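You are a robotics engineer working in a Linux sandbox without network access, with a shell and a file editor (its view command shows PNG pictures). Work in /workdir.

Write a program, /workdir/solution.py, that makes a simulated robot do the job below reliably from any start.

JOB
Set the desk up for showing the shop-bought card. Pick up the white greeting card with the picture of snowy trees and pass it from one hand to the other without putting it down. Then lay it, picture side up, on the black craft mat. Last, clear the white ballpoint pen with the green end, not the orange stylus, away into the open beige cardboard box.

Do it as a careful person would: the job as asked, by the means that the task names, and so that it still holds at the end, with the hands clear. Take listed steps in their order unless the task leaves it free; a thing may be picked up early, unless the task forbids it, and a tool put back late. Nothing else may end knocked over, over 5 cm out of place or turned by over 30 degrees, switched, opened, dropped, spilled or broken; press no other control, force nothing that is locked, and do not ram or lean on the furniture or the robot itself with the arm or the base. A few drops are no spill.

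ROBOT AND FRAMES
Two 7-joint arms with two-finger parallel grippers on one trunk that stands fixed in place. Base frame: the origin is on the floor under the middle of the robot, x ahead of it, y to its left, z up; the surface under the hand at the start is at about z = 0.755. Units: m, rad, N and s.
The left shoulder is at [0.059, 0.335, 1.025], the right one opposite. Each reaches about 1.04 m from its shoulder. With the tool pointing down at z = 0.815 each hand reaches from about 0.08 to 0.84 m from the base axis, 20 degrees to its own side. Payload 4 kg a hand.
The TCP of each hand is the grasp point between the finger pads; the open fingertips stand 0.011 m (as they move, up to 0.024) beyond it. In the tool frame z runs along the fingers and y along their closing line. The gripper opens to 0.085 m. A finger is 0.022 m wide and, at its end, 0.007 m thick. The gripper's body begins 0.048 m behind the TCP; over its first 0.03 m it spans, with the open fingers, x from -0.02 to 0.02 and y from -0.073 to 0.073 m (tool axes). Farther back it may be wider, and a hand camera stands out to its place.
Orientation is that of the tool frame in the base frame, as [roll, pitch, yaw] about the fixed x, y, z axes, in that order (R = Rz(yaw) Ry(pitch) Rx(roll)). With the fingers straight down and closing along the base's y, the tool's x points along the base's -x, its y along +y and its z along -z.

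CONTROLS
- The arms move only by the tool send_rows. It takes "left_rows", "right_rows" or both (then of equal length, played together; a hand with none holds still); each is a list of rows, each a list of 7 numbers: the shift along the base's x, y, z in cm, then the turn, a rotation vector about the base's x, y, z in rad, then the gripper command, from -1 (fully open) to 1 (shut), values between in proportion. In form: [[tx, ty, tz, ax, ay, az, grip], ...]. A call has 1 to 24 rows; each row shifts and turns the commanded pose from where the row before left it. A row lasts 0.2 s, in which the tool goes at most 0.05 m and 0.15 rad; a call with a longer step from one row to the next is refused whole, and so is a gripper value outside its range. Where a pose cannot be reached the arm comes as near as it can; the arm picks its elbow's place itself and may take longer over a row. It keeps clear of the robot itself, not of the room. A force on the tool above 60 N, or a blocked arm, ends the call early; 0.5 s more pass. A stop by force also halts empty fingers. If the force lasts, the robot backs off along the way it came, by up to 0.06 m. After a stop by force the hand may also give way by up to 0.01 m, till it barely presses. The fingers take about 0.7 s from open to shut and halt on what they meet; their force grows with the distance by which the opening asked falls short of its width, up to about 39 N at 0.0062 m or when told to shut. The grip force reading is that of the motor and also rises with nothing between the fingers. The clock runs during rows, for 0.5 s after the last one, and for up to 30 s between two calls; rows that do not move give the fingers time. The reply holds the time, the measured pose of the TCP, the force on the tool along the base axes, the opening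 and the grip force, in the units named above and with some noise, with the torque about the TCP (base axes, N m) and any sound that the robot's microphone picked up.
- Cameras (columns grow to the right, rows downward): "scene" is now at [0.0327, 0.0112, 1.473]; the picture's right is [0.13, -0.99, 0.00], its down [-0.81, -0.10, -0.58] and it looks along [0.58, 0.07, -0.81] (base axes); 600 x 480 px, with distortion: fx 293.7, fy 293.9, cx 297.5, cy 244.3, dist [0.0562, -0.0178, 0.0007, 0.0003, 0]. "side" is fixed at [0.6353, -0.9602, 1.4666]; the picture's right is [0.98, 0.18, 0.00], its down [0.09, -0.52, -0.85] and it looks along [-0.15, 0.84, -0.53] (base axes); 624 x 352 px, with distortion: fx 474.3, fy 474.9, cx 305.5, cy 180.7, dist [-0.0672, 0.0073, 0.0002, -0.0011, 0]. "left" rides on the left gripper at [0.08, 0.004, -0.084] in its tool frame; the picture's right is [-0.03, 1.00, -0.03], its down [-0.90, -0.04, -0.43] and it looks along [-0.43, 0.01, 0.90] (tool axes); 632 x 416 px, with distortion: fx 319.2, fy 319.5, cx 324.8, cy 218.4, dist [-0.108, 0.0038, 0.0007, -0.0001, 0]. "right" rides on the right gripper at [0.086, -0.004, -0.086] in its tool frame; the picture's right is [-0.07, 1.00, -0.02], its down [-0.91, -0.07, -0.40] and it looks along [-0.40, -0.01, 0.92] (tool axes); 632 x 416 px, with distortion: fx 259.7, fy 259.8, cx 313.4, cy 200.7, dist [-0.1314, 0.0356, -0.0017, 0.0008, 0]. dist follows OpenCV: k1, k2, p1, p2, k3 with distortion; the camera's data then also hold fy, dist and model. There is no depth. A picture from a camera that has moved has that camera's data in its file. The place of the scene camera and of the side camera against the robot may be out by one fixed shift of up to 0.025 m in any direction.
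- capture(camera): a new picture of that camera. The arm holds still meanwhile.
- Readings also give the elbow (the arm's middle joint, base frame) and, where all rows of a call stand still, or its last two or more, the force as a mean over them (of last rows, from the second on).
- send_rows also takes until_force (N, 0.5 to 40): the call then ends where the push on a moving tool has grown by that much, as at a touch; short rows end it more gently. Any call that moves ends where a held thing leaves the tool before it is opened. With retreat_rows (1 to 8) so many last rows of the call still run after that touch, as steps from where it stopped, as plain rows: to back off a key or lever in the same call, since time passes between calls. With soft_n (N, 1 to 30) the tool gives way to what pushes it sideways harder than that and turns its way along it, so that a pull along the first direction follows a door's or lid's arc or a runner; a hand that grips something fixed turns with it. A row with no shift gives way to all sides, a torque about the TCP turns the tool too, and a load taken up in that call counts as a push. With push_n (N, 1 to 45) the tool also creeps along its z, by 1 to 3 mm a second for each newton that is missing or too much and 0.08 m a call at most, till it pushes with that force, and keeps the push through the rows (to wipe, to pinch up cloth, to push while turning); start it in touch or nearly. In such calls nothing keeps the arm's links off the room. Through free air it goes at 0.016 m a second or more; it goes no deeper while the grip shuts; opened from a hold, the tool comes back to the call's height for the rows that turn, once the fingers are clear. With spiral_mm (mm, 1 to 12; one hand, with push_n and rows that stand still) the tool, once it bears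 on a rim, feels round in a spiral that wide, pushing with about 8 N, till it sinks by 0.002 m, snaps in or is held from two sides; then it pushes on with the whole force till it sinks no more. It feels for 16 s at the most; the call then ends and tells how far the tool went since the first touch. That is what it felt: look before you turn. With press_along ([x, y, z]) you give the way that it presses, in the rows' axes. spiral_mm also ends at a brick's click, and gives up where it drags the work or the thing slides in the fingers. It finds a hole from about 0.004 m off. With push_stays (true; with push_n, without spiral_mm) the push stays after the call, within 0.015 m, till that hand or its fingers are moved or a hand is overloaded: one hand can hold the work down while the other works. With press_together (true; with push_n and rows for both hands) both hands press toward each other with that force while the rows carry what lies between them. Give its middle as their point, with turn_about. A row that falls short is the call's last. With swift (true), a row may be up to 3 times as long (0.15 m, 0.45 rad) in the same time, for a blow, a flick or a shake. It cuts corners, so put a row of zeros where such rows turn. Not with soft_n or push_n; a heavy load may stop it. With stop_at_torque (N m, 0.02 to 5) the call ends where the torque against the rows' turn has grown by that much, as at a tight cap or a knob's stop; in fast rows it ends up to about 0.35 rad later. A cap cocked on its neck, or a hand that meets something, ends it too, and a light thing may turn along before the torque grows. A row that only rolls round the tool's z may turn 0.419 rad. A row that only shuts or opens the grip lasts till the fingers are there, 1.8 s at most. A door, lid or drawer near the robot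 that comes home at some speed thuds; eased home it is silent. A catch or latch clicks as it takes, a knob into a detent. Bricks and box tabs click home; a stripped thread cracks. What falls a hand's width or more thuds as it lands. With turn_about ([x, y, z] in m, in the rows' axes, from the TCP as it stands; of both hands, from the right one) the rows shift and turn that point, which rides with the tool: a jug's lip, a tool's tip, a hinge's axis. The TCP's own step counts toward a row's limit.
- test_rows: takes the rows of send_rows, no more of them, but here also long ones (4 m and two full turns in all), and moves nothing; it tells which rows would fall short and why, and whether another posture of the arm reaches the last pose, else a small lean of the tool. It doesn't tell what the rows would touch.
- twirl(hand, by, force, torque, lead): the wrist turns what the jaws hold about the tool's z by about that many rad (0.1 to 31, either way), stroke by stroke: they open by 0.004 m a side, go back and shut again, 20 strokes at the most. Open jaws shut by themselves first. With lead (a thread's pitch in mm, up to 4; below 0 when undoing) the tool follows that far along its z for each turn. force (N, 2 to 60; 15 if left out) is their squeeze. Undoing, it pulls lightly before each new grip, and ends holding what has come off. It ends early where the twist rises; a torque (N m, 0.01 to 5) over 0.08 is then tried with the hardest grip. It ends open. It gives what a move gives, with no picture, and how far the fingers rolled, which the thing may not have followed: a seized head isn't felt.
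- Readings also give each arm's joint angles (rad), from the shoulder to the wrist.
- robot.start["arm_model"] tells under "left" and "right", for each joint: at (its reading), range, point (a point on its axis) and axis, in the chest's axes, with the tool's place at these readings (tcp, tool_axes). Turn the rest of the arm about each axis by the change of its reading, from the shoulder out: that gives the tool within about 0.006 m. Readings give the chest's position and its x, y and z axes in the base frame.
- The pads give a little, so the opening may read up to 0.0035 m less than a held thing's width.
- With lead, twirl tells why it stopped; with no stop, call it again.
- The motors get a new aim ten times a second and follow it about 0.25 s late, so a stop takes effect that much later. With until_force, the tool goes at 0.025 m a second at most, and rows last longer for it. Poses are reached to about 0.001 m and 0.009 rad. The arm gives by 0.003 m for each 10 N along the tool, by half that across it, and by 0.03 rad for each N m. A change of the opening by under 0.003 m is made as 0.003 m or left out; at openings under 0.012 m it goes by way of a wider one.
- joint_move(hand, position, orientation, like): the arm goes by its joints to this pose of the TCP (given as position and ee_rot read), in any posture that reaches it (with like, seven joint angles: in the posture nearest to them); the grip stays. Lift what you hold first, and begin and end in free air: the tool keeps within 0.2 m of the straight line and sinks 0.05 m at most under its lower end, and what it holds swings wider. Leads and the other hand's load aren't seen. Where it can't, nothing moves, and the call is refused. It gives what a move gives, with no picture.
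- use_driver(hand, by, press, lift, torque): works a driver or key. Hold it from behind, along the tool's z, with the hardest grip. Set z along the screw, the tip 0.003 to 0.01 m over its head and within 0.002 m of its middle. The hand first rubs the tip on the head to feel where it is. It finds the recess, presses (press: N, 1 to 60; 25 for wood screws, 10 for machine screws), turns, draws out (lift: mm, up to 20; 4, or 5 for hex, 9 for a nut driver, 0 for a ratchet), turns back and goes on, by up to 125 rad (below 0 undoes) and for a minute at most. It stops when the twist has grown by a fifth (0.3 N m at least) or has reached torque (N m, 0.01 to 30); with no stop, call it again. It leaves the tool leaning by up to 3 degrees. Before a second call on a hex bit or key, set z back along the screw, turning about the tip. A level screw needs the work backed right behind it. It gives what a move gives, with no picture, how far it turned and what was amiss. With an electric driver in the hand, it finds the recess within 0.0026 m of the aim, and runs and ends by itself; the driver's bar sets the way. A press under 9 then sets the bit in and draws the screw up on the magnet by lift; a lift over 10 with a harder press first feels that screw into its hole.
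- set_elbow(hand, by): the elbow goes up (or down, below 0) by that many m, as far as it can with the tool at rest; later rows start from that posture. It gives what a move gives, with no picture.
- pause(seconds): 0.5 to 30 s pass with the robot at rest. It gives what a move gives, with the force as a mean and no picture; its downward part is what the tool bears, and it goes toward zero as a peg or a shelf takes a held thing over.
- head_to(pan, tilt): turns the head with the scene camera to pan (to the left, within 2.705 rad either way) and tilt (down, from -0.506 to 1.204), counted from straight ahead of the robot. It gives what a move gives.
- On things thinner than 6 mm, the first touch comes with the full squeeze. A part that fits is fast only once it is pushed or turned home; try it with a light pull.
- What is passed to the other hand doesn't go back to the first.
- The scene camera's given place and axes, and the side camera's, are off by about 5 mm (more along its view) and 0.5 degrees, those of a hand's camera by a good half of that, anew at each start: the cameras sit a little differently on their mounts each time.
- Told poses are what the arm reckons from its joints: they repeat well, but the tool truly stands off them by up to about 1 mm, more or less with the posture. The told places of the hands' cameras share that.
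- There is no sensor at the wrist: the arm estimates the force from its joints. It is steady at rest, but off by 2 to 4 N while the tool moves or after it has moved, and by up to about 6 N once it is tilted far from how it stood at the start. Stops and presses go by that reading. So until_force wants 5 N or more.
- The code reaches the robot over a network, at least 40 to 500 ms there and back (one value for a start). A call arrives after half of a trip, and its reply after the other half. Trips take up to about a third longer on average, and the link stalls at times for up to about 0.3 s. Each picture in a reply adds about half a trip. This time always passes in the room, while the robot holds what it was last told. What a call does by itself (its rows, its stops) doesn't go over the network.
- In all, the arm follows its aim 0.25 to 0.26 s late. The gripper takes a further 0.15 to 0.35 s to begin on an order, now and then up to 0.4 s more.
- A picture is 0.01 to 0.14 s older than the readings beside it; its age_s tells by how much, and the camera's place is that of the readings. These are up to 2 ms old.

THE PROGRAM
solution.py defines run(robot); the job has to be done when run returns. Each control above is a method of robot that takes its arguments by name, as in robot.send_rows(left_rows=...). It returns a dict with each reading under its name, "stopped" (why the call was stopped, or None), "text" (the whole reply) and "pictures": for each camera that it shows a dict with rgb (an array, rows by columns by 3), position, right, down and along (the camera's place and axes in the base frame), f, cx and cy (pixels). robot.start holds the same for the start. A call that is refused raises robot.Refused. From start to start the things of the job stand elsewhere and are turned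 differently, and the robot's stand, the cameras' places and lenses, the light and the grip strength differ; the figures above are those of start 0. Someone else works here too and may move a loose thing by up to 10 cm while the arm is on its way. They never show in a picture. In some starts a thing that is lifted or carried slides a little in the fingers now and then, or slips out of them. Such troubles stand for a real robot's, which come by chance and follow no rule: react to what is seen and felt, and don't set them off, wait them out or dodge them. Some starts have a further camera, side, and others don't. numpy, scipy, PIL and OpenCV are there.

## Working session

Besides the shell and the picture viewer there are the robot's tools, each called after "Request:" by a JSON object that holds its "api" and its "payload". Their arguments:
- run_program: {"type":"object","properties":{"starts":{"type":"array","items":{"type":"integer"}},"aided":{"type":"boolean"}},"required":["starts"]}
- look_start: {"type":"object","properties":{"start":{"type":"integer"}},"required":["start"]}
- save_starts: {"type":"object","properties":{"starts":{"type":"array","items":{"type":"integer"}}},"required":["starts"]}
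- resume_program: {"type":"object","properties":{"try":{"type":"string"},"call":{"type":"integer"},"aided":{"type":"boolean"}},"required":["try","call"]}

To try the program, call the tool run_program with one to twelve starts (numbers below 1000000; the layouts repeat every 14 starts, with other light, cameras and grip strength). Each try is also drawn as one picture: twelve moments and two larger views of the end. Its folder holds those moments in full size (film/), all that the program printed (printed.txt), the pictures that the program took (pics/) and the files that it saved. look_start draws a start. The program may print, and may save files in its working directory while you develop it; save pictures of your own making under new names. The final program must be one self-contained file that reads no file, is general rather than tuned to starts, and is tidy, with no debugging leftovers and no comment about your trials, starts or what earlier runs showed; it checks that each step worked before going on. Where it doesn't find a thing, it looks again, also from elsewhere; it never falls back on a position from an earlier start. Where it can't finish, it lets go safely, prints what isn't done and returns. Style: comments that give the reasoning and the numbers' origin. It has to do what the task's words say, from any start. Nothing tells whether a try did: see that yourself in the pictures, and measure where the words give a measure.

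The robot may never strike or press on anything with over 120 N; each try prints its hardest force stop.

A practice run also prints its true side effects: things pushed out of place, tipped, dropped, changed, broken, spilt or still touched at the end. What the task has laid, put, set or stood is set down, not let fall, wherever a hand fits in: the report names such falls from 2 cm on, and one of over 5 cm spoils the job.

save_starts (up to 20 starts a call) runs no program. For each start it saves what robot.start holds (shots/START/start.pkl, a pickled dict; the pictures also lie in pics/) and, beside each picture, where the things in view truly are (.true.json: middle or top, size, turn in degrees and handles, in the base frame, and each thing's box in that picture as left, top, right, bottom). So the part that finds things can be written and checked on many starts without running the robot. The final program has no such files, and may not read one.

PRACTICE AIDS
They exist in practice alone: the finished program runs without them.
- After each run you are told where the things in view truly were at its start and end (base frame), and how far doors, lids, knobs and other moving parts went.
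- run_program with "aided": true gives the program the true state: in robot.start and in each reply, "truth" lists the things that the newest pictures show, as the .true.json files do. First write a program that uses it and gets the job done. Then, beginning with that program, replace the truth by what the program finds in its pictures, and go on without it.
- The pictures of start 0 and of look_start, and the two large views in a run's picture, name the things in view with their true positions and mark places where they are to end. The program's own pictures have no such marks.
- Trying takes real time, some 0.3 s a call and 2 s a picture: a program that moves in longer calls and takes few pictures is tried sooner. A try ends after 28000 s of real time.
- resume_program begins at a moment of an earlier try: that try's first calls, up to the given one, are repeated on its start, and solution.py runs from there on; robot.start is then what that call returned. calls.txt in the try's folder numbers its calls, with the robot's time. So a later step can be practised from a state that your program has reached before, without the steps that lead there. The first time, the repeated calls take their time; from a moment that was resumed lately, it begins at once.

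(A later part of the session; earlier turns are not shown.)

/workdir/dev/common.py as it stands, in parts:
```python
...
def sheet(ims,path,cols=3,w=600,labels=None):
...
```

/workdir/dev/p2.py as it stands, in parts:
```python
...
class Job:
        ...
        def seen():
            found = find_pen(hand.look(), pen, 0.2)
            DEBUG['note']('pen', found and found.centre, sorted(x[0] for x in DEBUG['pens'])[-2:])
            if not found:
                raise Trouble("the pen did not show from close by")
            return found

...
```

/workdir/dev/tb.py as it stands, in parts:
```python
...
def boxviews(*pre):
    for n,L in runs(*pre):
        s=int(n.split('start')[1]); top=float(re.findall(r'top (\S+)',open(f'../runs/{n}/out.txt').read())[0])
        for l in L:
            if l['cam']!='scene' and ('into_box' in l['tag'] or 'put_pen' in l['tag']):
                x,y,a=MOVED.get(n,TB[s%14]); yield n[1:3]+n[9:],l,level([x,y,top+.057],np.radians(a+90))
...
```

```bash
cd /workdir/dev && cat p2.py | head -560
```

```text
# --------------------------------------------------------------------------------- the robot

FULL_GAP = 0.085
FINGER_TIP, FINGER_THICKNESS = 0.024, 0.007  # the first: beyond the TCP, with the fingers shut
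TOOL_LENGTH = 0.31  # from the wrist joint to the TCP
ARM_LENGTH = 0.72  # from the shoulder to the wrist joint, with the elbow not quite straight


class Trouble(Exception):
    """A step did not work."""


class Rig:
    """The robot and its latest readings."""

    def __init__(self, robot):
        self.robot, self.readings = robot, robot.start

    def call(self, control, **arguments):
        try:
            reply = getattr(self.robot, control)(**arguments)
        except self.robot.Refused as refusal:
            raise Trouble(f"{control} was refused: {refusal}") from refusal
        if "left_position" in reply:
            self.readings = reply
        return reply

    def look(self, camera):
        return View(self.call("capture", camera=camera)["pictures"][camera])


class Hand:
    def __init__(self, rig, name):
        self.rig, self.name = rig, name
        self.side = 1 if name == "left" else -1
        self.shoulder = np.array([0.059, 0.335 * self.side, 1.025])
        self.gap = FULL_GAP
        self.camera_error = np.zeros(3)  # in the tool's axes

    @property
    def position(self):
        return np.array(self.rig.readings[self.name + "_position"])

    @property
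    def axes(self):
        return Rotation.from_euler("xyz", self.rig.readings[self.name + "_ee_rot"]).as_matrix()

    @property
    def tip(self):
        return self.position + FINGER_TIP * self.axes[:, 2]

    @property
    def width(self):
        return self.rig.readings[self.name + "_gripper_width"]

    @property
    def holds(self):
        """Empty fingers shut to nothing; the thinnest load, the folded card, has 0.8 mm."""
        return self.gap == 0 and self.width > 0.0004

    def pointing(self, azimuth, dip):
        """Tool axes with one finger above the other and the camera on the side away from us."""
        z = heading(azimuth) * np.cos(dip) - UP * np.sin(dip)
        x = self.side * heading(azimuth + np.pi / 2)
        return np.column_stack([x, np.cross(z, x), z])

    def upright(self, camera_bearing):
        return self.pointing(camera_bearing - self.side * np.pi / 2, np.pi / 2)

    def twist(self, point, camera_bearing):
        """How far the wrist is turned from its middle with the tool upright over point."""
        return (camera_bearing - bearing(point - self.shoulder) + np.pi) % (2 * np.pi) - np.pi

    def reaches_down(self, point):
        return distance(point + TOOL_LENGTH * UP, self.shoulder) < ARM_LENGTH

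    def follow(self, waypoints, step=0.04, until_force=None):
        """Go through (position, axes, gap) waypoints; tells whether a touch ended the way."""
        position, axes, gap = self.position, self.axes, self.gap
        rows = []
        for to_position, to_axes, to_gap in waypoints:
            shift = to_position - position
            spin = Rotation.from_matrix(to_axes @ axes.T).as_rotvec()
            count = int(max(np.linalg.norm(shift) / step, np.linalg.norm(spin) / 0.13)) + 1
            rows += [[*(shift / count * 100), *(spin / count), 1 - 2 * opening / FULL_GAP]
                     for opening in np.linspace(gap, to_gap, count + 1)[1:]]
            position, axes, gap = to_position, to_axes, to_gap
        loaded = self.holds and gap == 0
        self.gap = gap
        for first in range(0, len(rows), 24):
            arguments = {self.name + "_rows": np.round(rows[first:first + 24], 6).tolist()}
            if until_force:
                arguments["until_force"] = until_force
            stopped = self.rig.call("send_rows", **arguments)["stopped"]
            if loaded and not self.holds:
                raise Trouble(f"the {self.name} hand lost its load")
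            if stopped and until_force:
                return True
            if stopped:
                raise Trouble(f"the {self.name} hand was stopped: {stopped}")
        if distance(self.position, position) > 0.008:
            raise Trouble(f"the {self.name} hand fell short of {np.round(position, 3)}")
        return False

    def go(self, position, axes=None, gap=None, **manner):
        return self.follow([(np.asarray(position, float), self.axes if axes is None else axes,
                             self.gap if gap is None else gap)], **manner)

    def hover(self, position, camera_bearing):
        """Go to an upright pose, turning the way that keeps the wrist within its range."""
        middle = (self.position + position) / 2
        twist = (self.twist(self.position, bearing(self.axes[:, 0]))
                 + self.twist(position, camera_bearing)) / 2
        gap = 0 if self.holds else FULL_GAP
        self.follow([(middle, self.upright(bearing(middle - self.shoulder) + twist), gap),
                     (position, self.upright(camera_bearing), gap)])

    def lift_elbow(self):
        """With the tool level the elbow sags on every move; from its top it stays off the desk."""
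        with suppress(Trouble):
            self.rig.call("set_elbow", hand=self.name, by=0.3)

    def grip(self, gap):
        self.go(self.position, gap=gap)

    def touch_down(self, lowest):
        """Lower the fingertips gently till they touch, and tell at what height; or None."""
        # 6 N stand clear of the force estimate's error, which is up to 4 N in motion.
        if self.go(self.position + (lowest - self.tip[2]) * UP, step=0.002, until_force=6):
            return self.tip[2]
        return None

    def back_off(self, length):
        self.go(self.position - length * self.axes[:, 2], step=0.015)

    def rise_to(self, height):
        """Straight up; far out, also toward the shoulder, as the reach shrinks with the height."""
        rise = height - self.position[2]
        if rise > 0.005:
            wrist = self.position + rise * UP - TOOL_LENGTH * self.axes[:, 2]
            excess = max(distance(wrist, self.shoulder) - ARM_LENGTH, 0)
            self.go(self.position + rise * UP
                    + 1.2 * excess * heading(bearing(self.shoulder - wrist)), step=0.02)

    def park(self):
        """Out to the side, clear of the head's view, with the elbow up and the wrist unwound."""
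        position = [0.45, 0.53 * self.side, 1.05]
        axes = self.pointing(-self.side * radians(30), radians(60))
        if distance(self.position, position) < 0.005:
            return
        try:
            self.rig.call("joint_move", hand=self.name, position=position,
                          orientation=Rotation.from_matrix(axes).as_euler("xyz").tolist(),
                          like=[-0.5, 0.3, 0.0, 1.7, -0.6, 1.0, 0.3])
        except Trouble:
            self.go(position, axes)
        if distance(self.position, position) > 0.02:
            raise Trouble(f"the {self.name} hand did not get out of the way")

    def look(self):
        view = self.rig.look(self.name)
        view.eye -= self.axes @ self.camera_error
        return view

    def look_at(self, point, axes, stand_off, aside=0.0):
        """A picture with the point on the tool's axis, or aside of it toward the camera."""
        self.go(point - axes @ [aside, 0, stand_off], axes, 0 if self.holds else FULL_GAP)
        return self.look()

    def relative(self, place):
        return Place(self.axes.T @ (place.centre - self.position), self.axes.T @ place.axes)

    def absolute(self, held):
        return Place(self.position + self.axes @ held.centre, self.axes @ held.axes)


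def tool_pose(held, place):
    """The tool's position and axes that bring a thing, held as given in its frame, to a place."""
    axes = place.axes @ held.axes.T
    return place.centre - axes @ held.centre, axes


def lengthwise(place, direction):
    """The same place with its length axis on the side of direction."""
    flip = np.sign(place.axes[:, 0] @ direction) or 1
    return Place(place.centre, place.axes * [flip, flip, 1])


def lies_within(point, place, length, width):
    return bool(np.all(np.abs((point - place.centre) @ place.axes[:, :2]) < [length / 2, width / 2]))


def at_height(point, height):
    return np.array([point[0], point[1], height])


# ----------------------------------------------------------------------------------- the job

PASS, LAY, CLEAR = ("pass the card from hand to hand", "lay the card on the mat",
                    "put the pen in the box")
MOST_SETBACKS = 10

DESK_GUESS = 0.755  # the given height of the work; the true one is found by touch
TRAVEL = 0.19  # a level hand (0.073 m to each side) this high clears the 0.1 m pen pot
PINCH_DEPTH = 0.027  # of the fingertips on the card, which overhangs the pot by 0.05 m
PINCH_GAP = 0.04  # leaves 0.02 m above and below the card, and the knuckles off the desk
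SKEW = radians(20)  # the laying hand comes this much from the front, which spares its reach
LEAN = radians(22)  # of the card as it meets the mat: the gripper clears, the card does not skid
PEN_LOOK = 0.13  # from this height a pen moved by 0.1 m is still in the picture
BOX_LOOK = 0.23  # from this height the whole box shows beside the fingers
PEN_GAP = 0.028  # leaves 0.009 m beside the pen, twice the error of a hand's camera


class Job:
    def __init__(self, robot):
        self.rig = Rig(robot)
        self.hands = self.left, self.right = Hand(self.rig, "left"), Hand(self.rig, "right")
        self.to_do = [PASS, LAY, CLEAR]
        self.setbacks = 0
        self.desk = DESK_GUESS
        self.mat = self.spot = self.box = None
        self.held = None  # the load's place in the frame of the hand that holds it
        self.origin = None  # where the load was taken from
        self.pen_handled = False

    @property
    def holder(self):
        return next((hand for hand in self.hands if hand.holds), None)

    def varied(self, degrees):
        """A viewing angle that changes with each setback, to get round a glare or a shadow."""
        return radians(degrees + (0, 10, -7)[self.setbacks % 3])

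    def withdraw(self, hand):
        hand.rise_to(self.desk + TRAVEL)
        hand.park()

    def search(self, name, find, height):
        """What find makes of the first view that shows the thing: the head's, then the hands'."""
        work_area = level([0.33, 0, self.desk + height]), 0.62  # as far out as the hands can work
        for hand in self.hands:
            self.withdraw(hand)
        for pan, tilt in ((0.05, 50), (-0.4, 46), (0.45, 46)):
            self.rig.call("head_to", pan=pan, tilt=self.varied(tilt))
            found = find(self.rig.look("scene"), *work_area)
            if found:
                return found
        # A hand's camera takes in about 0.4 by 0.5 m of the desk from 0.28 m.
        for hand, x, y in ((self.left, 0.55, 0.05), (self.right, 0.6, -0.25),
                           (self.left, 0.5, 0.35), (self.left, 0.78, 0.1),
                           (self.right, 0.42, -0.05), (self.left, 0.45, 0.6)):
            axes = hand.pointing(-hand.side * radians(30), self.varied(72))
            found = find(hand.look_at(np.array([x, y, self.desk]), axes, 0.28), *work_area)
            hand.park()
            if found:
                return found
        raise Trouble(f"{name} was not found")

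    def survey(self):
        """Find the mat and its bare part, at the height felt there."""
        def mat_and_spot(view, *area):
            mat = find_mat(view, *area)
            spot = mat and find_free_spot(view, mat, MAT_LENGTH + 0.04, MAT_WIDTH + 0.04, 0.6)
            return spot and (mat, spot)

        mat, spot = self.search("the mat", mat_and_spot, MAT_THICKNESS)
        if not self.mat:
            self.desk = self.feel_height(spot.centre) - MAT_THICKNESS
        self.mat, self.spot = (Place(at_height(place.centre, self.desk + MAT_THICKNESS), place.axes)
                               for place in (mat, spot))

    def feel_height(self, point):
        hand = self.left
        axes = hand.pointing(radians(-20), radians(70))  # upright, it would not reach the mat
        hand.follow([(point - FINGER_TIP * axes[:, 2] + height * UP, axes, 0)
                     for height in (0.15, 0.03)])
        # The force estimate may jump in free air, but not twice at one height.
        first = hand.touch_down(point[2] - 0.04)
        hand.go(hand.position + 0.005 * UP)
        second = hand.touch_down(point[2] - 0.04)
        if not (first and second and abs(first - second) < 0.002):
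            raise Trouble("the mat was not felt")
        DEBUG['note']('top', second - 0.001, first - second)
        return second - 0.001  # the leaning fingers touch with an edge, 1 mm below their middle

    def measure_card(self, hand, card):
        """The card's place from two close views.

        The camera's mounting error turns with the hand while the card stays, so two views from
        different dips give both.
        """
        seen, equations = [], []
        hand.camera_error = np.zeros(3)
        for dip in (68, 28):
            axes = hand.pointing(-hand.side * radians(45), self.varied(dip))
            card = find_card(hand.look_at(card.centre, axes, 0.2, -0.01), card, 0.13)
            if not card:
                raise Trouble("the card did not show from close by")
            seen.append(card.centre)
            equations.append(np.hstack([np.eye(3), hand.axes]))
        # Along the axis of the turn the two cannot be told apart; there the error counts as none.
        equations.append(np.hstack([np.zeros((3, 3)), 0.1 * np.eye(3)]))
        equations, values = np.vstack(equations), np.concatenate([*seen, np.zeros(3)])
        solution = np.linalg.lstsq(equations, values, rcond=None)[0]
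        # A mounting error of some 5 mm cannot account for more than these differences.
        if distance(*seen) > 0.012 or distance(equations @ solution, values) > 0.003:
            raise Trouble("the two views of the card disagree")
        hand.camera_error = solution[3:]
        DEBUG['note']('card', solution[:3], 'camerr', solution[3:], distance(equations @ solution, values))
        return Place(solution[:3], card.axes)

    def card_from_head(self, card):
        """Where in the card's plane the head sees its middle; or None if a hand hides it."""
        view = self.rig.look("scene")
        seen = find_card(view, card, 0.14)
        DEBUG['note']('head', DEBUG['card'], seen and view.onto(seen.centre, card))
        return seen and Place(view.onto(seen.centre, card), seen.axes)

    def pick_card(self):
        hand = self.right
        card = self.measure_card(hand, self.search("the card", find_card, 0.06))
        card = lengthwise(card, heading(radians(55)))
        # From the front right: the arm is at ease there, and clear of what stands further right.
        length_bearing = bearing(card.axes[:, 0])
        azimuth = np.clip(length_bearing - radians(40), radians(35), radians(60))
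        axes = hand.pointing(azimuth, 0)
        # Slanting fingers go toward the card's near corner, where the round pot leaves more room.
        tip = card.centre + card.axes @ [PINCH_DEPTH - CARD_LENGTH / 2,
                                         0.03 * np.sin(length_bearing - azimuth), 0]
        # Rather a little high, which lifts the card, than low, which would bend it over the rim.
        position = tip - FINGER_TIP * axes[:, 2] + 0.0015 * UP
        # The level hand sees the card edge on, so the head watches that it stays where it was.
        before = self.card_from_head(card)
        hand.lift_elbow()
        hand.go(at_height(position - 0.08 * axes[:, 2], self.desk + TRAVEL), axes, PINCH_GAP)
        for short, step in ((0.08, 0.025), (0, 0.012)):
            hand.lift_elbow()
            hand.go(position - short * axes[:, 2], axes, PINCH_GAP, step=step)
            now = self.card_from_head(card)
            if before and now and distance(before.centre, now.centre) > 0.008:
                raise Trouble("the card has moved")
        hand.grip(0)
        if not hand.holds or hand.width > 0.003:
            hand.grip(PINCH_GAP)
            raise Trouble("the fingers missed the card")
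        self.origin = Place(at_height(card.centre, hand.position[2]), card.axes)
        self.held = hand.relative(self.origin)

    def see_held_card(self, holder, view):
        """Measure anew how the card sits in the fingers, in whose middle plane it has to lie."""
        expected = holder.absolute(self.held)
        card = find_card(view, expected, 0.08)
        if not card:
            raise Trouble("the card did not show in the hand")
        card = lengthwise(Place(view.onto(card.centre, expected), card.axes), expected.axes[:, 0])
        DEBUG['note']('held shift', card.centre - expected.centre, np.degrees(bearing(expected.axes.T @ card.axes[:, 0])), DEBUG['card'])
        self.held = holder.relative(card)
        return card

    def pass_card(self):
        giver, taker = self.right, self.left
        giver.rise_to(self.desk + TRAVEL)
        # Between the shoulders and toward the mat, turned so that both hands point inward alike.
        grip_angle = bearing(self.held.axes[2])
        offered = level([0.67, 0.6 * self.spot.centre[1], self.desk + TRAVEL],
                        np.pi / 2 - (grip_angle + SKEW) / 2)
        giver.lift_elbow()
        giver.go(*tool_pose(self.held, offered), step=0.03)
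        axes = taker.pointing(bearing(-offered.axes[:, 0]) + SKEW, self.varied(40))
        card = self.see_held_card(giver, taker.look_at(offered.centre, axes, 0.19, -0.01))
        axes = taker.pointing(bearing(-card.axes[:, 0]) + SKEW, 0)
        position = (card.centre + (CARD_LENGTH / 2 - PINCH_DEPTH) * card.axes[:, 0]
                    - FINGER_TIP * axes[:, 2])
        taker.go(position - 0.06 * axes[:, 2], axes, PINCH_GAP)
        taker.go(position, axes, step=0.012)
        taker.grip(0)
        if not taker.holds:
            raise Trouble("the second hand missed the card")
        self.held = taker.relative(card)
        giver.grip(PINCH_GAP)
        self.to_do.remove(PASS)
        giver.back_off(0.09)

    def leaning(self, angle, lift=0.0):
        """The pose of the tool that leans the held card on its free end over the spot."""
        axes = turn(-self.spot.axes[:, 1], angle) @ self.spot.axes
        centre = self.spot.centre + CARD_LENGTH / 2 * (axes[:, 0] - self.spot.axes[:, 0])
        return tool_pose(self.held, Place(centre + lift * UP, axes))

    def lay_card(self):
        hand, watcher = self.left, self.right
        # Hold the card out of the way while the free hand looks where the mat is bare.
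        aside = at_height(self.spot.centre, self.desk + TRAVEL) + [-0.12, 0.17, 0]
        hand.rise_to(aside[2])
        hand.go(*tool_pose(self.held, Place(aside, self.spot.axes)), step=0.03)
        axes = watcher.pointing(radians(45), self.varied(52))
        before = watcher.look_at(self.spot.centre, axes, 0.33, -0.01)
        # 0.06 m all round take in the head camera's error and the rim wanted round the card.
        self.spot = find_free_spot(before, self.spot, CARD_LENGTH + 0.12, CARD_WIDTH + 0.12, 0.93)
        DEBUG['note']('spot', self.spot and self.spot.centre, DEBUG['spot'])
        if not self.spot:
            raise Trouble("the bare part of the mat is no longer there")
        hand.follow([(*self.leaning(LEAN, lift), 0) for lift in (0.09, 0.02)], step=0.025)
        after = watcher.look()
        if not mat_stayed(before, after, self.mat):
            self.spot = None
            raise Trouble("the mat has moved")
        DEBUG['note']('stayed', DEBUG['stayed'])
        # Card and spot are seen from one pose, so that the camera's error drops out.
        self.see_held_card(hand, after)
        self.let_card_down(hand)

    def let_card_down(self, hand):
        """Stand the card's free end on the mat, open, and lower its other end on the lower finger.

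        The hand steepens as it sinks, which keeps its knuckles up while its tip reaches the mat.
        """
        first, last, gap = LEAN, radians(40), 0.035
        hand.go(*self.leaning(first, 0.0005), step=0.006)
        back, hinge = self.spot.axes[:, 0], -self.spot.axes[:, 1]
        along, across, _ = (FINGER_TIP * UP - self.held.centre) @ self.held.axes
        foot = self.spot.centre - CARD_LENGTH / 2 * back - across * hinge

        def under_edge(card_angle, hand_angle, overlap):
            """The waypoint at which the card's end rests that far up the lower finger."""
            edge = foot + CARD_LENGTH * turn(hinge, card_angle) @ back
            tip = edge + turn(hinge, hand_angle) @ (gap / 2 * UP - overlap * back)
            axes = self.leaning(hand_angle)[1]
            return tip - FINGER_TIP * axes[:, 2], axes, gap

        depth = CARD_LENGTH / 2 - along
        overlap = 0.75 * depth
        # The finger ends 0.006 m up: its skewed corner takes 0.002 m, the paper on the mat 0.001.
        edge_height = 0.006 + FINGER_THICKNESS * np.cos(last) + overlap * np.sin(last)
        stages = np.linspace([first, first + radians(3), depth],
                             [np.arcsin(edge_height / CARD_LENGTH), last, overlap], 12)
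        hand.follow([under_edge(*stages[0])], step=0.004)
        hand.follow([under_edge(*stage) for stage in stages[1:]])
        hand.go(hand.position + (overlap + 0.012) * back, step=0.003)
        hand.go(hand.position + 0.1 * UP - 0.06 * hand.axes[:, 2])

    def check_card(self):
        """The print has to show flat on the mat; only the picture side has it."""
        hand = self.right
        axes = hand.pointing(radians(45), self.varied(52))
        view = hand.look_at(self.spot.centre, axes, 0.33, -0.01)
        card = find_card(view, self.spot, 0.15)
        DEBUG['note']('laid', card and card.centre - self.spot.centre, card and mat_round_card(view, card))
        if not card or mat_round_card(view, card) < 0.5:
            raise Trouble("the card does not lie on the mat")
        self.to_do.remove(LAY)

    def measure_pen(self, hand, pen):
        """The pen's place from two looks on the way down, the last from just above it."""
        def seen():
            found = find_pen(hand.look(), pen, 0.2)
            DEBUG['note']('pen', found and found.centre, sorted(x[0] for x in DEBUG['pens'])[-2:])
            if not found:
                raise Trouble("the pen did not show from close by")
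            return found

        # From the cone's side the camera can watch the cone while the pen is carried, but the
        # wrist turns only 175 degrees each way, of which the elbow's swing may take 35.
        camera = bearing(pen.axes[:, 0])
        if abs(hand.twist(pen.centre, camera)) > radians(140):
            camera += np.pi
        hand.hover(pen.centre + PEN_LOOK * UP, camera)
        pen = seen()
        axes = hand.upright(nearest_half_turn(bearing(pen.axes[:, 0]), camera))
        hand.go(pen.centre + PEN_LOOK * UP, axes, 0.05)  # just wide enough to see between them
        if hand.go(pen.centre + 0.065 * UP, axes, step=0.005, until_force=7):
            raise Trouble("something is in the way to the pen")
        return seen()

    def locate_box(self):
        self.box = self.search("the box", partial(find_box, step=0.004), BOX_HEIGHT)

    def reaches_box(self, hand):
        return hand.reaches_down(self.box.centre + (BOX_LOOK + 0.05) * UP)

    def pick_pen(self):
        # From afar the pen is a few pixels wide, and other things are more easily taken for it.
        pen = self.search("the pen", partial(find_pen, least=0.75), PEN_RADIUS)
        hand = max(self.hands, key=lambda h: (h.reaches_down(pen.centre + PEN_LOOK * UP),
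                                              self.reaches_box(h)))
        pen = self.measure_pen(hand, pen)
        axes = hand.upright(nearest_half_turn(bearing(pen.axes[:, 0]), bearing(hand.axes[:, 0])))
        hand.follow([(pen.centre + height * UP, axes, PEN_GAP) for height in (0.06, 0.04)])
        floor = hand.touch_down(self.desk - 0.005)
        if floor and floor > self.desk + 1.5 * PEN_RADIUS:
            raise Trouble("the fingers did not get down beside the pen")
        hand.go(hand.position + 0.001 * UP)  # the fingertips advance by as much as they shut
        hand.grip(0)
        if not PEN_RADIUS < hand.width < 3.5 * PEN_RADIUS:  # the barrel, or the barrel and clip
            hand.grip(PEN_GAP)
            raise Trouble("the fingers missed the pen")
        self.origin, self.held, self.pen_handled = pen, hand.relative(pen), True

    def see_held_pen(self, hand, view):
        """Measure by its cone how far the pen has slid along itself."""
        pen = hand.absolute(self.held)
        cone = Place(pen.centre + PEN_CONE * pen.axes[:, 0], pen.axes)
        plan = Plan(view, cone, 0.1, 0.012, 0.001)
        green = smooth(greenness(plan, 1), 6)  # as broad as the cone, so that its middle is highest
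        DEBUG['note']('slid', (plan.points[peak(green)] - cone.centre) @ pen.axes[:, 0], green.max())
        if self.held.axes[0, 0] > 0 and green.max() > 0.03:
            slid = (plan.points[peak(green)] - cone.centre) @ pen.axes[:, 0]
            self.held = hand.relative(Place(pen.centre + slid * pen.axes[:, 0], pen.axes))

    def look_into_box(self, hand, height):
        """A view down into the box, and the box as it shows there.

        The camera sees little beyond its own foot, so it goes over the box's far end.
        """
        camera = nearest_half_turn(bearing(self.box.axes[:, 0]), hand.side * radians(10))
        hand.hover(self.box.centre + height * UP + 0.04 * heading(camera), camera)
        view = hand.look()
        box = find_box(view, self.box, 0.13)
        DEBUG['note']('box', box and box.centre, DEBUG['box'])
        return view, box and lengthwise(box, heading(camera))

    def measure_box(self, hand):
        """Look until the box shows about where it is aimed at, and so whole; gives that view."""
        for _ in range(3):
            aim = self.box
            view, self.box = self.look_into_box(hand, BOX_LOOK)
            if not self.box:
                break
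            if distance(self.box.centre, aim.centre) < 0.02:
                return view
        raise Trouble("the box did not show from close by")

    def set_pen_down(self, hand, place, floor):
        """Lower the pen over a place till the fingers stand on what is there, and let go."""
        position, axes = tool_pose(self.held, lengthwise(place, hand.absolute(self.held).axes[:, 0]))
        hand.go(at_height(position, self.desk + BOX_HEIGHT + 0.045), axes)
        blocked = hand.go(at_height(position, floor + FINGER_TIP + 0.01), step=0.005, until_force=7)
        if blocked or not hand.touch_down(floor - 0.01):
            raise Trouble("the pen did not come down where it should")
        hand.grip(PEN_GAP)
        hand.rise_to(self.desk + 0.13)

    def put_pen(self):
        hand = self.holder
        hand.rise_to(self.desk + 0.13)
        if not self.reaches_box(hand):
            # Neither hand reached both pen and box: leave the pen where the other gets at it.
            between = level([0.45, 0, self.desk])
            relay = self.search("room on the desk",
                                lambda view, *_: find_bare_desk(view, between, 0.15), 0)
            hand.hover(relay.centre + PEN_LOOK * UP, np.pi / 2)
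            self.set_pen_down(hand, level(relay.centre, np.pi / 2), self.desk)
            return
        self.measure_box(hand)
        self.look_into_box(hand, 0.10)
        view, box = self.look_into_box(hand, 0.05)
        self.see_held_pen(hand, view)
        self.set_pen_down(hand, self.box, self.desk + BOX_FLOOR)
```

```bash
cd /workdir/dev && cat p2.py | tail -n +560; cat shim.py; cat build.py; cat ed.py; cat sm.py
```

```text
        self.set_pen_down(hand, self.box, self.desk + BOX_FLOOR)

    def check_pen(self):
        """Both ends of the pen have to show within the box's walls."""
        self.pen_handled = False
        hand = max(self.hands, key=lambda h: (self.reaches_box(h),
                                              -distance(h.position, self.box.centre)))
        view = self.measure_box(hand)
        floor = level(at_height(self.box.centre, self.desk + BOX_FLOOR + PEN_RADIUS))
        pen = find_pen(view, floor, 0.2)
        DEBUG['note']('pen in', pen and pen.centre, sorted(x[0] for x in DEBUG['pens'])[-2:])
        if not (pen and all(lies_within(pen.centre + end * PEN_LENGTH * pen.axes[:, 0],
                                        self.box, BOX_LENGTH, BOX_WIDTH) for end in (-0.45, 0.45))):
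            raise Trouble("the pen does not lie in the box")
        self.to_do.remove(CLEAR)

    def next_step(self):
        """Chosen by what is done and what is held, so that any setback leads to the right step."""
        if not self.spot:
            return self.survey
        if PASS in self.to_do:
            return self.pass_card if self.holder else self.pick_card
        if LAY in self.to_do:
            return self.lay_card if self.holder else self.check_card
        if not self.box:
            return self.locate_box
        if self.holder:
            return self.put_pen
        return self.check_pen if self.pen_handled else self.pick_pen

    def clear_hands(self):
        """Take the empty hands away, first along their fingers, which may straddle something."""
        self.rig.call("pause", seconds=0.5)  # lets fingers that have lost their load shut
        for hand in self.hands:
            if not hand.holds:
                with suppress(Trouble):
                    if hand.position[2] < self.desk + TRAVEL + 0.01:
                        hand.grip(max(hand.gap, PEN_GAP))
                        hand.back_off(0.08)
                    self.withdraw(hand)

    def put_back(self, hand):
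        """Set the hand's load down where it is known to lie safely."""
        if PASS in self.to_do:
            position, axes = tool_pose(self.held, self.origin)
            hand.go(at_height(position, self.desk + TRAVEL), axes, step=0.03)
            hand.go(position, step=0.005, until_force=7)
            hand.grip(PINCH_GAP)
        elif LAY in self.to_do:
            self.let_card_down(hand)
        else:
            hand.rise_to(self.desk + 0.13)
            self.set_pen_down(hand, self.origin, self.desk)

    def do(self):
        while self.to_do and self.setbacks < MOST_SETBACKS:
            try:
                self.next_step()()
            except Trouble as trouble:
                print(f"Setback: {trouble}.")
                DEBUG['note']('SETBACK', trouble); self.rig.look('scene')
                self.setbacks += 1
                self.clear_hands()
        if self.holder:
            with suppress(Trouble):
                self.put_back(self.holder)
        self.clear_hands()
        print("Not done: " + "; ".join(self.to_do) + "." if self.to_do else "The job is done.")


def run(robot):
    Job(robot).do()


# ---- development shim
import pickle as _pk
_OUT = open('out.txt', 'w')
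def _note(*a):
    _OUT.write(' '.join(str(np.round(x, 4)) if isinstance(x, (float, np.ndarray, np.floating)) else str(x) for x in a) + '\n'); _OUT.flush()
DEBUG = {'note': _note}
_LOG = []
class _Spy:
    def __init__(s, r): s._r = r; s.start = r.start; s.Refused = r.Refused; s.state = r.start; s.n = 0
    def __getattr__(s, name):
        def f(**kw):
            import inspect
            rep = getattr(s._r, name)(**kw); s.n += 1
            tag = '/'.join([x.function for x in inspect.stack(0) if x.function not in ('f', 'call', 'look', 'go', 'follow')][:2])
            if 'left_position' in rep: s.state = {k: v for k, v in rep.items() if k not in ('pictures', 'truth')}
            if name == 'capture':
                _LOG.append(dict(tag=tag, n=s.n, cam=kw['camera'], pic=rep['pictures'][kw['camera']], truth=rep.get('truth'), state=s.state))
            extra = [l for l in rep['text'].split('\n') if not l.startswith(('left', 'right', 'chest', 'head', 'time_s', 'taken'))]
            if 'left_position' in rep:
                h = kw.get('hand') or ('left' if 'left_rows' in kw else 'right')
                _note('.', s.n, rep['time_s'], tag, name, h, rep[h + '_position'], 'w', rep['left_gripper_width'], rep['right_gripper_width'], 'F', rep[h + '_contact_force'], 'q', rep[h + '_joint angles'], 'ez', rep[h + '_elbow'][2])
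            if extra: _note('!', s.n, tag, ' | '.join(extra)[:300])
            return rep
        return f
_run = run
def run(robot):
    try:
        _run(_Spy(robot))
    finally:
        _pk.dump(_LOG, open('log.pkl', 'wb'))
import sys,re
s=open('/workdir/dev/p1.py').read().replace('@TPL@',open('/workdir/dev/tpl.txt').read())+open('/workdir/dev/p2.py').read()
if 'final' in sys.argv:
    s=''.join(l for l in s.splitlines(True) if 'DEBUG' not in l)
else:
    s+=open('/workdir/dev/shim.py').read()
    for a in sys.argv[1:]: s+=open('/workdir/dev/'+a).read()
compile(s,'solution.py','exec')
open('/workdir/solution.py','w').write(s)
class F:
    def __init__(s,p): s.p='/workdir/dev/'+p; s.s=open(s.p).read()
    def r(s,a,b):
        assert s.s.count(a)==1,(s.s.count(a),a); s.s=s.s.replace(a,b)
    def between(s,a,b,new):
        assert s.s.count(a)==1,a
        i=s.s.index(a); j=s.s.index(b,i+1); s.s=s.s[:i]+new+s.s[j:]
    def w(s): open(s.p,'w').write(s.s)
import sys,glob,re,numpy as np
for p in sys.argv[1:]:
  for d in sorted(glob.glob(f'/workdir/runs/{p}*'),key=lambda d:int(re.findall(r'start(\d+)',d)[0])):
    try: t=open(d+'/out.txt').read().split('\n')
    except Exception: continue
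    ez={h:min([float(l.split('ez ')[1]) for l in t if l.startswith('.') and f' {h} [' in l] or [0]) for h in ('left','right')}
    def mm(l):
        return re.sub(r'-?\d\.\d*(e-?\d+)?',lambda m:str(round(float(m.group())*1000)),l)
    o=[re.sub(r'\s+',' ',mm(l)).replace('[ ','[').replace(' ]',']') for l in t if l and l[0] not in '.!' and not l.startswith(('spot','head','card','top','held'))]
    hs=[l for l in t if l.startswith('head')]
    ev=[l[:200] for l in t if l.startswith('!') and 'changed by as much' not in l]
    print(d.split('/')[-1],f"ez {ez['left']:.2f} {ez['right']:.2f}",'head',[l.split()[1][1:4] for l in hs],' | '.join(o),*ev)
```

```bash
cd /workdir/dev && cat tb.py; cat tb2.py; cat common.py; grep -n "def find_box" -A48 /workdir/runs/007_start160/solution.py; ls /workdir/runs | tr '\n' ' '; ls /workdir/shots | tr '\n' ' '
```

```text
from tp import *
TB={0:(.444,.139,38),1:(.34,.109,91),2:(.44,.26,86),3:(.383,.373,-68),4:(.415,.248,-172),5:(.378,.153,53),6:(.464,.362,-178),7:(.447,.134,-168),8:(.475,.352,-148),9:(.422,.178,-7),10:(.361,-.006,-94),11:(.453,.357,-30),12:(.434,.066,152),13:(.365,.486,-162)}
MOVED={"006_start152":(.404,.009,151)}
def boxviews(*pre):
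    for n,L in runs(*pre):
        s=int(n.split('start')[1]); top=float(re.findall(r'top (\S+)',open(f'../runs/{n}/out.txt').read())[0])
        for l in L:
            if l['cam']!='scene' and ('into_box' in l['tag'] or 'put_pen' in l['tag']):
                x,y,a=MOVED.get(n,TB[s%14]); yield n[1:3]+n[9:],l,level([x,y,top+.057],np.radians(a+90))
if __name__=='__main__':
    A=[];lab=[]
    for s,l,t in boxviews('006'):
        if s in (142,141,150,152):
            v=View(l['pic']); p=Plan(v,t,.40,.27,.001)
            A.append(p.rgb*220);lab.append(s)
            r,g,b=np.moveaxis(np.log(smooth(p.rgb,2)+.03),2,0); A.append((r-b)*400+30);lab.append('')
    sheet(A,'../pics/v.png',4,400,lab)
from tb import *
from multiprocessing import Pool
cv2.setNumThreads(1)
B=[(k,l,t,'H') for k,l,t in boxviews(*(sys.argv[1:] or ['005','006','007']))]
B=[b for i,b in enumerate(B) if b[0]!='07160' or sum(x[0]=='07160' for x in B[:i])<4]
for n,L in runs(*(sys.argv[1:] or ['005','006','007'])):
    s=int(n.split('start')[1]); top=float(re.findall(r'top (\S+)',open(f'../runs/{n}/out.txt').read())[0]); x,y,a=TB[s%14]
    B.append((n[1:3]+n[9:],L[0],level([x,y,top+.057],np.radians(a+90)),'S'))
def one(i):
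    k,l,t,c=B[i]; v=View(l['pic']); t0=time.time()
    p=find_box(v,level([.33,0,t.centre[2]]),.62,.004) if c=='S' else find_box(v,level(t.centre+[.02,.01,0]),.13)
    sc=DEBUG['box']; e=p and np.round((p.centre-t.centre)@t.axes*1e3)[:2].astype(int); dt=time.time()-t0
    o=f"{c}{'' if c=='S' else round((l['state']['left_position'][2]-t.centre[2])*100)}:{sc:.2f} "+(f"{e[0]},{e[1]},{(np.degrees(bearing(p.axes[:,0])-bearing(t.axes[:,0]))+90)%180-90:.0f}" if p else 'NONE')
    if c=='S':
        q=(t.centre-.02*UP-v.eye)@v.axes.T; u=(int(v.middle[0]+v.focal[0]*q[0]/q[2]),int(v.middle[1]+v.focal[1]*q[1]/q[2]))
        cv2.circle(v.rgb,u,int(.15*v.focal[0]/q[2]),(.9,.9,.9),-1); find_box(v,level([.33,0,t.centre[2]]),.62,.004); o+=f" false {DEBUG['box']:.2f} {dt:.0f}s"
    return o
with Pool(os.cpu_count()) as P: O=P.map(one,range(len(B)))
for k in dict.fromkeys(b[0] for b in B): print(k,' | '.join(o for o,b in zip(O,B) if b[0]==k).replace('0.','.'))
import pickle, json, glob, numpy as np, cv2
def load(s):
    st=pickle.load(open(f'/workdir/shots/{s}/start.pkl','rb'))
    th={}
    for f in sorted(glob.glob(f'/workdir/shots/{s}/pics/*.true.json')):
        for t in json.load(open(f))['things']:
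            th.setdefault((t['name'],tuple(t.get('centre',t.get('top',[0])))),t)
    return st,list(th.values())
def T(th,name):
    for t in th:
        if t['name']==name: return t
def sheet(ims,path,cols=3,w=600,labels=None):
    h=int(w*ims[0].shape[0]/ims[0].shape[1]); out=[]
    for i,im in enumerate(ims):
        if im.ndim==2: im=np.dstack([im]*3)
        im=np.ascontiguousarray(np.clip(im,0,255).astype(np.uint8)[...,::-1])
        k=min(w/im.shape[1],h/im.shape[0]); r=cv2.resize(im,(int(im.shape[1]*k),int(im.shape[0]*k)),interpolation=cv2.INTER_AREA if k<1 else cv2.INTER_LINEAR)
        o=np.zeros((h,w,3),np.uint8); o[:r.shape[0],:r.shape[1]]=r
        if labels: cv2.putText(o,str(labels[i]),(4,16),0,0.5,(0,255,255),1)
        out.append(o)
    while len(out)%cols: out.append(np.zeros((h,w,3),np.uint8))
    cv2.imwrite(path,np.vstack([np.hstack(out[i:i+cols]) for i in range(0,len(out),cols)]))
def log(run): return pickle.load(open(glob.glob(f'/workdir/runs/{run}*/log.pkl')[0],'rb'))
import os,re
def runs(*pre):
    out=[]
    for p in pre:
        for d in sorted(glob.glob(f'/workdir/runs/{p}*'),key=lambda d:(d.split('_start')[0],int(re.findall(r'start(\d+)',d)[0]))):
            if os.path.exists(d+'/log.pkl'): out.append((os.path.basename(d),pickle.load(open(d+'/log.pkl','rb'))))
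    return out
def get(L,tag,cam=None):
    for l in L:
        if l['tag']==tag and (cam is None or l['cam']==cam): return l
def tr(L,l,name):
    i=[id(x) for x in L].index(id(l))
    for x in L[i::-1]:
        t=T(x['truth'] or [],name)
        if t: return t
def card_truth(L,l):
    i=[id(x) for x in L].index(id(l))
    for x in L[i::-1]:
        t=T(x['truth'] or [],'winter card')
        if t: return t
        t=T(x['truth'] or [],'cover of the winter card')
        if t: return dict(centre=t['centre'],yaw=np.degrees(np.arctan2(-t['axis'][1],-t['axis'][0])),tilt=np.degrees(np.arcsin(abs(t['axis'][2]))))
399:def find_box(view, near, radius, step=0.002):
400-    """A beige rectangle with sharp edges in the plane of the box's rim; or None."""
401-    slack = round(0.012 / step)  # of each wall, for the box's size and height
402-    to_end, to_side = round(BOX_LENGTH / 2 / step), round(BOX_WIDTH / 2 / step)
403-
404-    def between_walls(rise, index, offset):
405-        # Start from the plainer wall. The other may be hidden or seen against the wooden floor;
406-        # then the box's usual size stands in for it.
407-        def wall(sign, expected, play):
408-            span = np.clip(np.arange(expected - play, expected + play + 1), 0, len(rise) - 1)
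409-            return (sign * rise[span]).max(), span[(sign * rise[span]).argmax()], sign
410-
411-        strong, first, sign = max(wall(sign, index + sign * offset, 3 * slack) for sign in (-1, 1))
412-        weak, second, _ = wall(-sign, first - 2 * sign * offset, 3 * slack // 2)
413-        return (first + second) // 2 if weak > 0.7 * strong else first - sign * offset
414-
415-    def best_at(centre, angle, extent):
416-        plan = Plan(view, level(centre, angle), extent, extent, step)
417-        red, green, blue = np.moveaxis(np.log(smooth(plan.rgb, 1) + 0.03), 2, 0)
418-        # Cardboard lacks blue; most wood lacks green as well.
419-        beige = (red - blue > 0.12) & (red - green < 1.1 * (green - blue)) & (red > green - 0.05)
420-        filled = box_mean(beige & (red > -1.6), 1.8 * to_end, 1.8 * to_side)
421-        # Outward over the rim the hue turns bluer at once, which it does at no crease or shadow.
422-        within = cv2.erode(np.uint8(plan.inside), disc(7))
423-        across, along = (np.clip(rise / 0.1, -1, 1) * within for rise in np.gradient(blue - red))
424-        ends, sides = box_mean(along, 1, 1.8 * to_side), box_mean(across, 1.8 * to_end, 1)
425-        walls = [np.roll(maximum_filter1d(sign * rise, 2 * slack + 1, axis), -sign * offset, axis)
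426-                 for rise, offset, axis in ((ends, to_end, 1), (sides, to_side, 0))
427-                 for sign in (-1, 1)]
428-        score = filled * np.prod(np.maximum(walls, 0.1), axis=0) ** 0.25
429-        border = to_end + slack
430-        row, column = np.add(peak(score[border:-border, border:-border]), border)
431-        middle = plan.points[between_walls(sides[:, column], row, to_side),
432-                             between_walls(ends[row], column, to_end)]
433-        return score[row, column], middle, angle
434-
435-    _, centre, angle = max((best_at(near.centre, radians(degrees), 2 * radius + 0.26)
436-                            for degrees in range(0, 180, 5)), key=lambda fit: fit[0])
437-    score, centre, angle = max((best_at(centre, angle + radians(degrees), 0.34)
438-                                for degrees in range(-4, 5)), key=lambda fit: fit[0])
439-    DEBUG['box'] = score
440-    return level(centre, angle) if score > 0.27 else None
441-
442-
443-def find_bare_desk(view, near, radius):
444-    """The place within radius of near that is farthest from all things and edges; or None."""
445-    step = 0.004
446-    plan = Plan(view, near, 2 * radius + 0.3, 2 * radius + 0.3, step)
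447-    grey = smooth(plan.grey, 1)
002_start0 003_start1 003_start10 003_start11 003_start12 003_start2 003_start3 003_start4 003_start5 003_start6 003_start7 003_start8 003_start9 004_start20 004_start27 004_start34 004_start41 005_start1000 005_start2001 005_start3002 005_start4003 005_start5004 005_start6005 005_start7006 005_start8007 006_start140 006_start141 006_start142 006_start143 006_start144 006_start145 006_start147 006_start148 006_start149 006_start150 006_start151 006_start152 007_start142 007_start152 007_start158 007_start160 007_start161 007_start164 0 1 10 11 12 13 14 15 16 17 18 19 2 3 4 5 6 7 8 9 
```

```bash
cd /workdir/dev && cat tp.py; nproc; cat > v1.py <<'E'
from tb import *
A=[];lab=[];seen=set()
for s,l,t in boxviews('007'):
    h=round((l['state']['left_position'][2]-t.centre[2])*100)
    if (s,h) in seen: continue
    seen.add((s,h))
    if h in (23,5): A.append(l['pic']['rgb']);lab.append(f'{s} {h}')
sheet(A,'../pics/v.png',3,560,lab)
E
python3 v1.py
```

```text
from common import *
import sys,time
DEBUG={}
exec(open('p1.py').read().replace('@TPL@',open('tpl.txt').read()))
def err(p,t,yaw):
    if p is None: return 'NONE'
    return f"{np.round((p.centre-t['centre'])[:2]*1e3).astype(int)} {(np.degrees(bearing(p.axes[:,0]))-yaw+90)%180-90:.0f}"
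if __name__=='__main__':
  what=sys.argv[1]; A=[]
  for n,L in runs('003'):
    o=[]; l0=get(L,'survey'); m=tr(L,l0,'craft mat'); zt=m['foot_top_z'][0]
    if what=='mat':
        v=View(l0['pic']); p=find_mat(v,level([.75,0,.755]),.7); o.append(f"{DEBUG['mat']:.2f} {err(p,m,m['yaw'])}")
        a=np.radians(m['yaw']+90); Rm=turn(UP,a)
        for tag in ('survey','mat','passed'):
            if not get(L,tag) or p is None: continue
            s=find_free_spot(View(get(L,tag)['pic']),Place(np.r_[p.centre[:2],.755 if tag=='survey' else zt+.003],p.axes))
            o.append(f"{DEBUG['spot']} {None if s is None else np.round(Rm.T@(s.centre-m['centre'])*1e3)[:2]}"); A.append(DEBUG['bare']*255.)
    if what=='pen':
        for tag,cam in [('survey','scene'),('passed','right'),('laid','left'),('pen1','left'),('pen2','left'),('end','left')]:
            l=get(L,tag,cam)
            if not l: continue
            t=tr(L,l,'ballpoint pen'); DEBUG['pens']=[]; t0=time.time()
            p=find_pen(View(l['pic']),level([.45,.1,t['centre'][2]]),.5)
            good=[x[0] for x in DEBUG['pens'] if distance(x[2],t['centre'])<.04]; bad=[x[0] for x in DEBUG['pens'] if distance(x[2],t['centre'])>=.04]
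            o.append(f"{tag} {err(p,t,t['yaw']+90)} {max(good,default='')}/{max(bad,default='')}".replace('0.','.').replace(', ',','))
    if what=='box':
        for tag,cam in [('survey','scene'),('box0','left'),('box1','left'),('end','left'),('mat','left')]:
            l=get(L,tag,cam)
            if not l: continue
            t=tr(L,l,'card box'); t0=time.time()
            p=find_box(View(l['pic']),level([.55,.1,zt+.06]),.55,.004) if cam=='scene' or tag=='mat' else find_box(View(l['pic']),level(np.r_[t['centre'][:2],zt+.06]+[.03,.02,0]),.13)
            o.append(f"{tag} {err(p,t,t['yaw']+90)} {DEBUG['box']:.2f} {time.time()-t0:.1f}s")
    if what=='card':
        for tag,cam in [('survey','scene'),('card1','right'),('card2','right'),('card4','scene'),('offer','left'),('hover','right'),('laid','left')]:
            l=get(L,tag,cam)
            if not l: continue
            t=card_truth(L,l) or card_truth(L,get(L,'card1')); t0=time.time()
            near=level([.65,0,.85]) if tag=='survey' else level(np.array(t['centre'])+[.02,.02,.01])
            if tag=='hover':
                R=Rotation.from_euler('xyz',l['state']['left_ee_rot']).as_matrix(); near=Place(near.centre,R[:,[2,0,1]])
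            p=find_card(View(l['pic']),near,.55 if tag=='survey' else .12)
            o.append(f"{tag} {err(p,t,t['yaw'])} {DEBUG['card']:.2f}")
    print(n[9:],' | '.join(o))
  if A: sheet(A[:18],'../pics/v.png',6,280)
2
```

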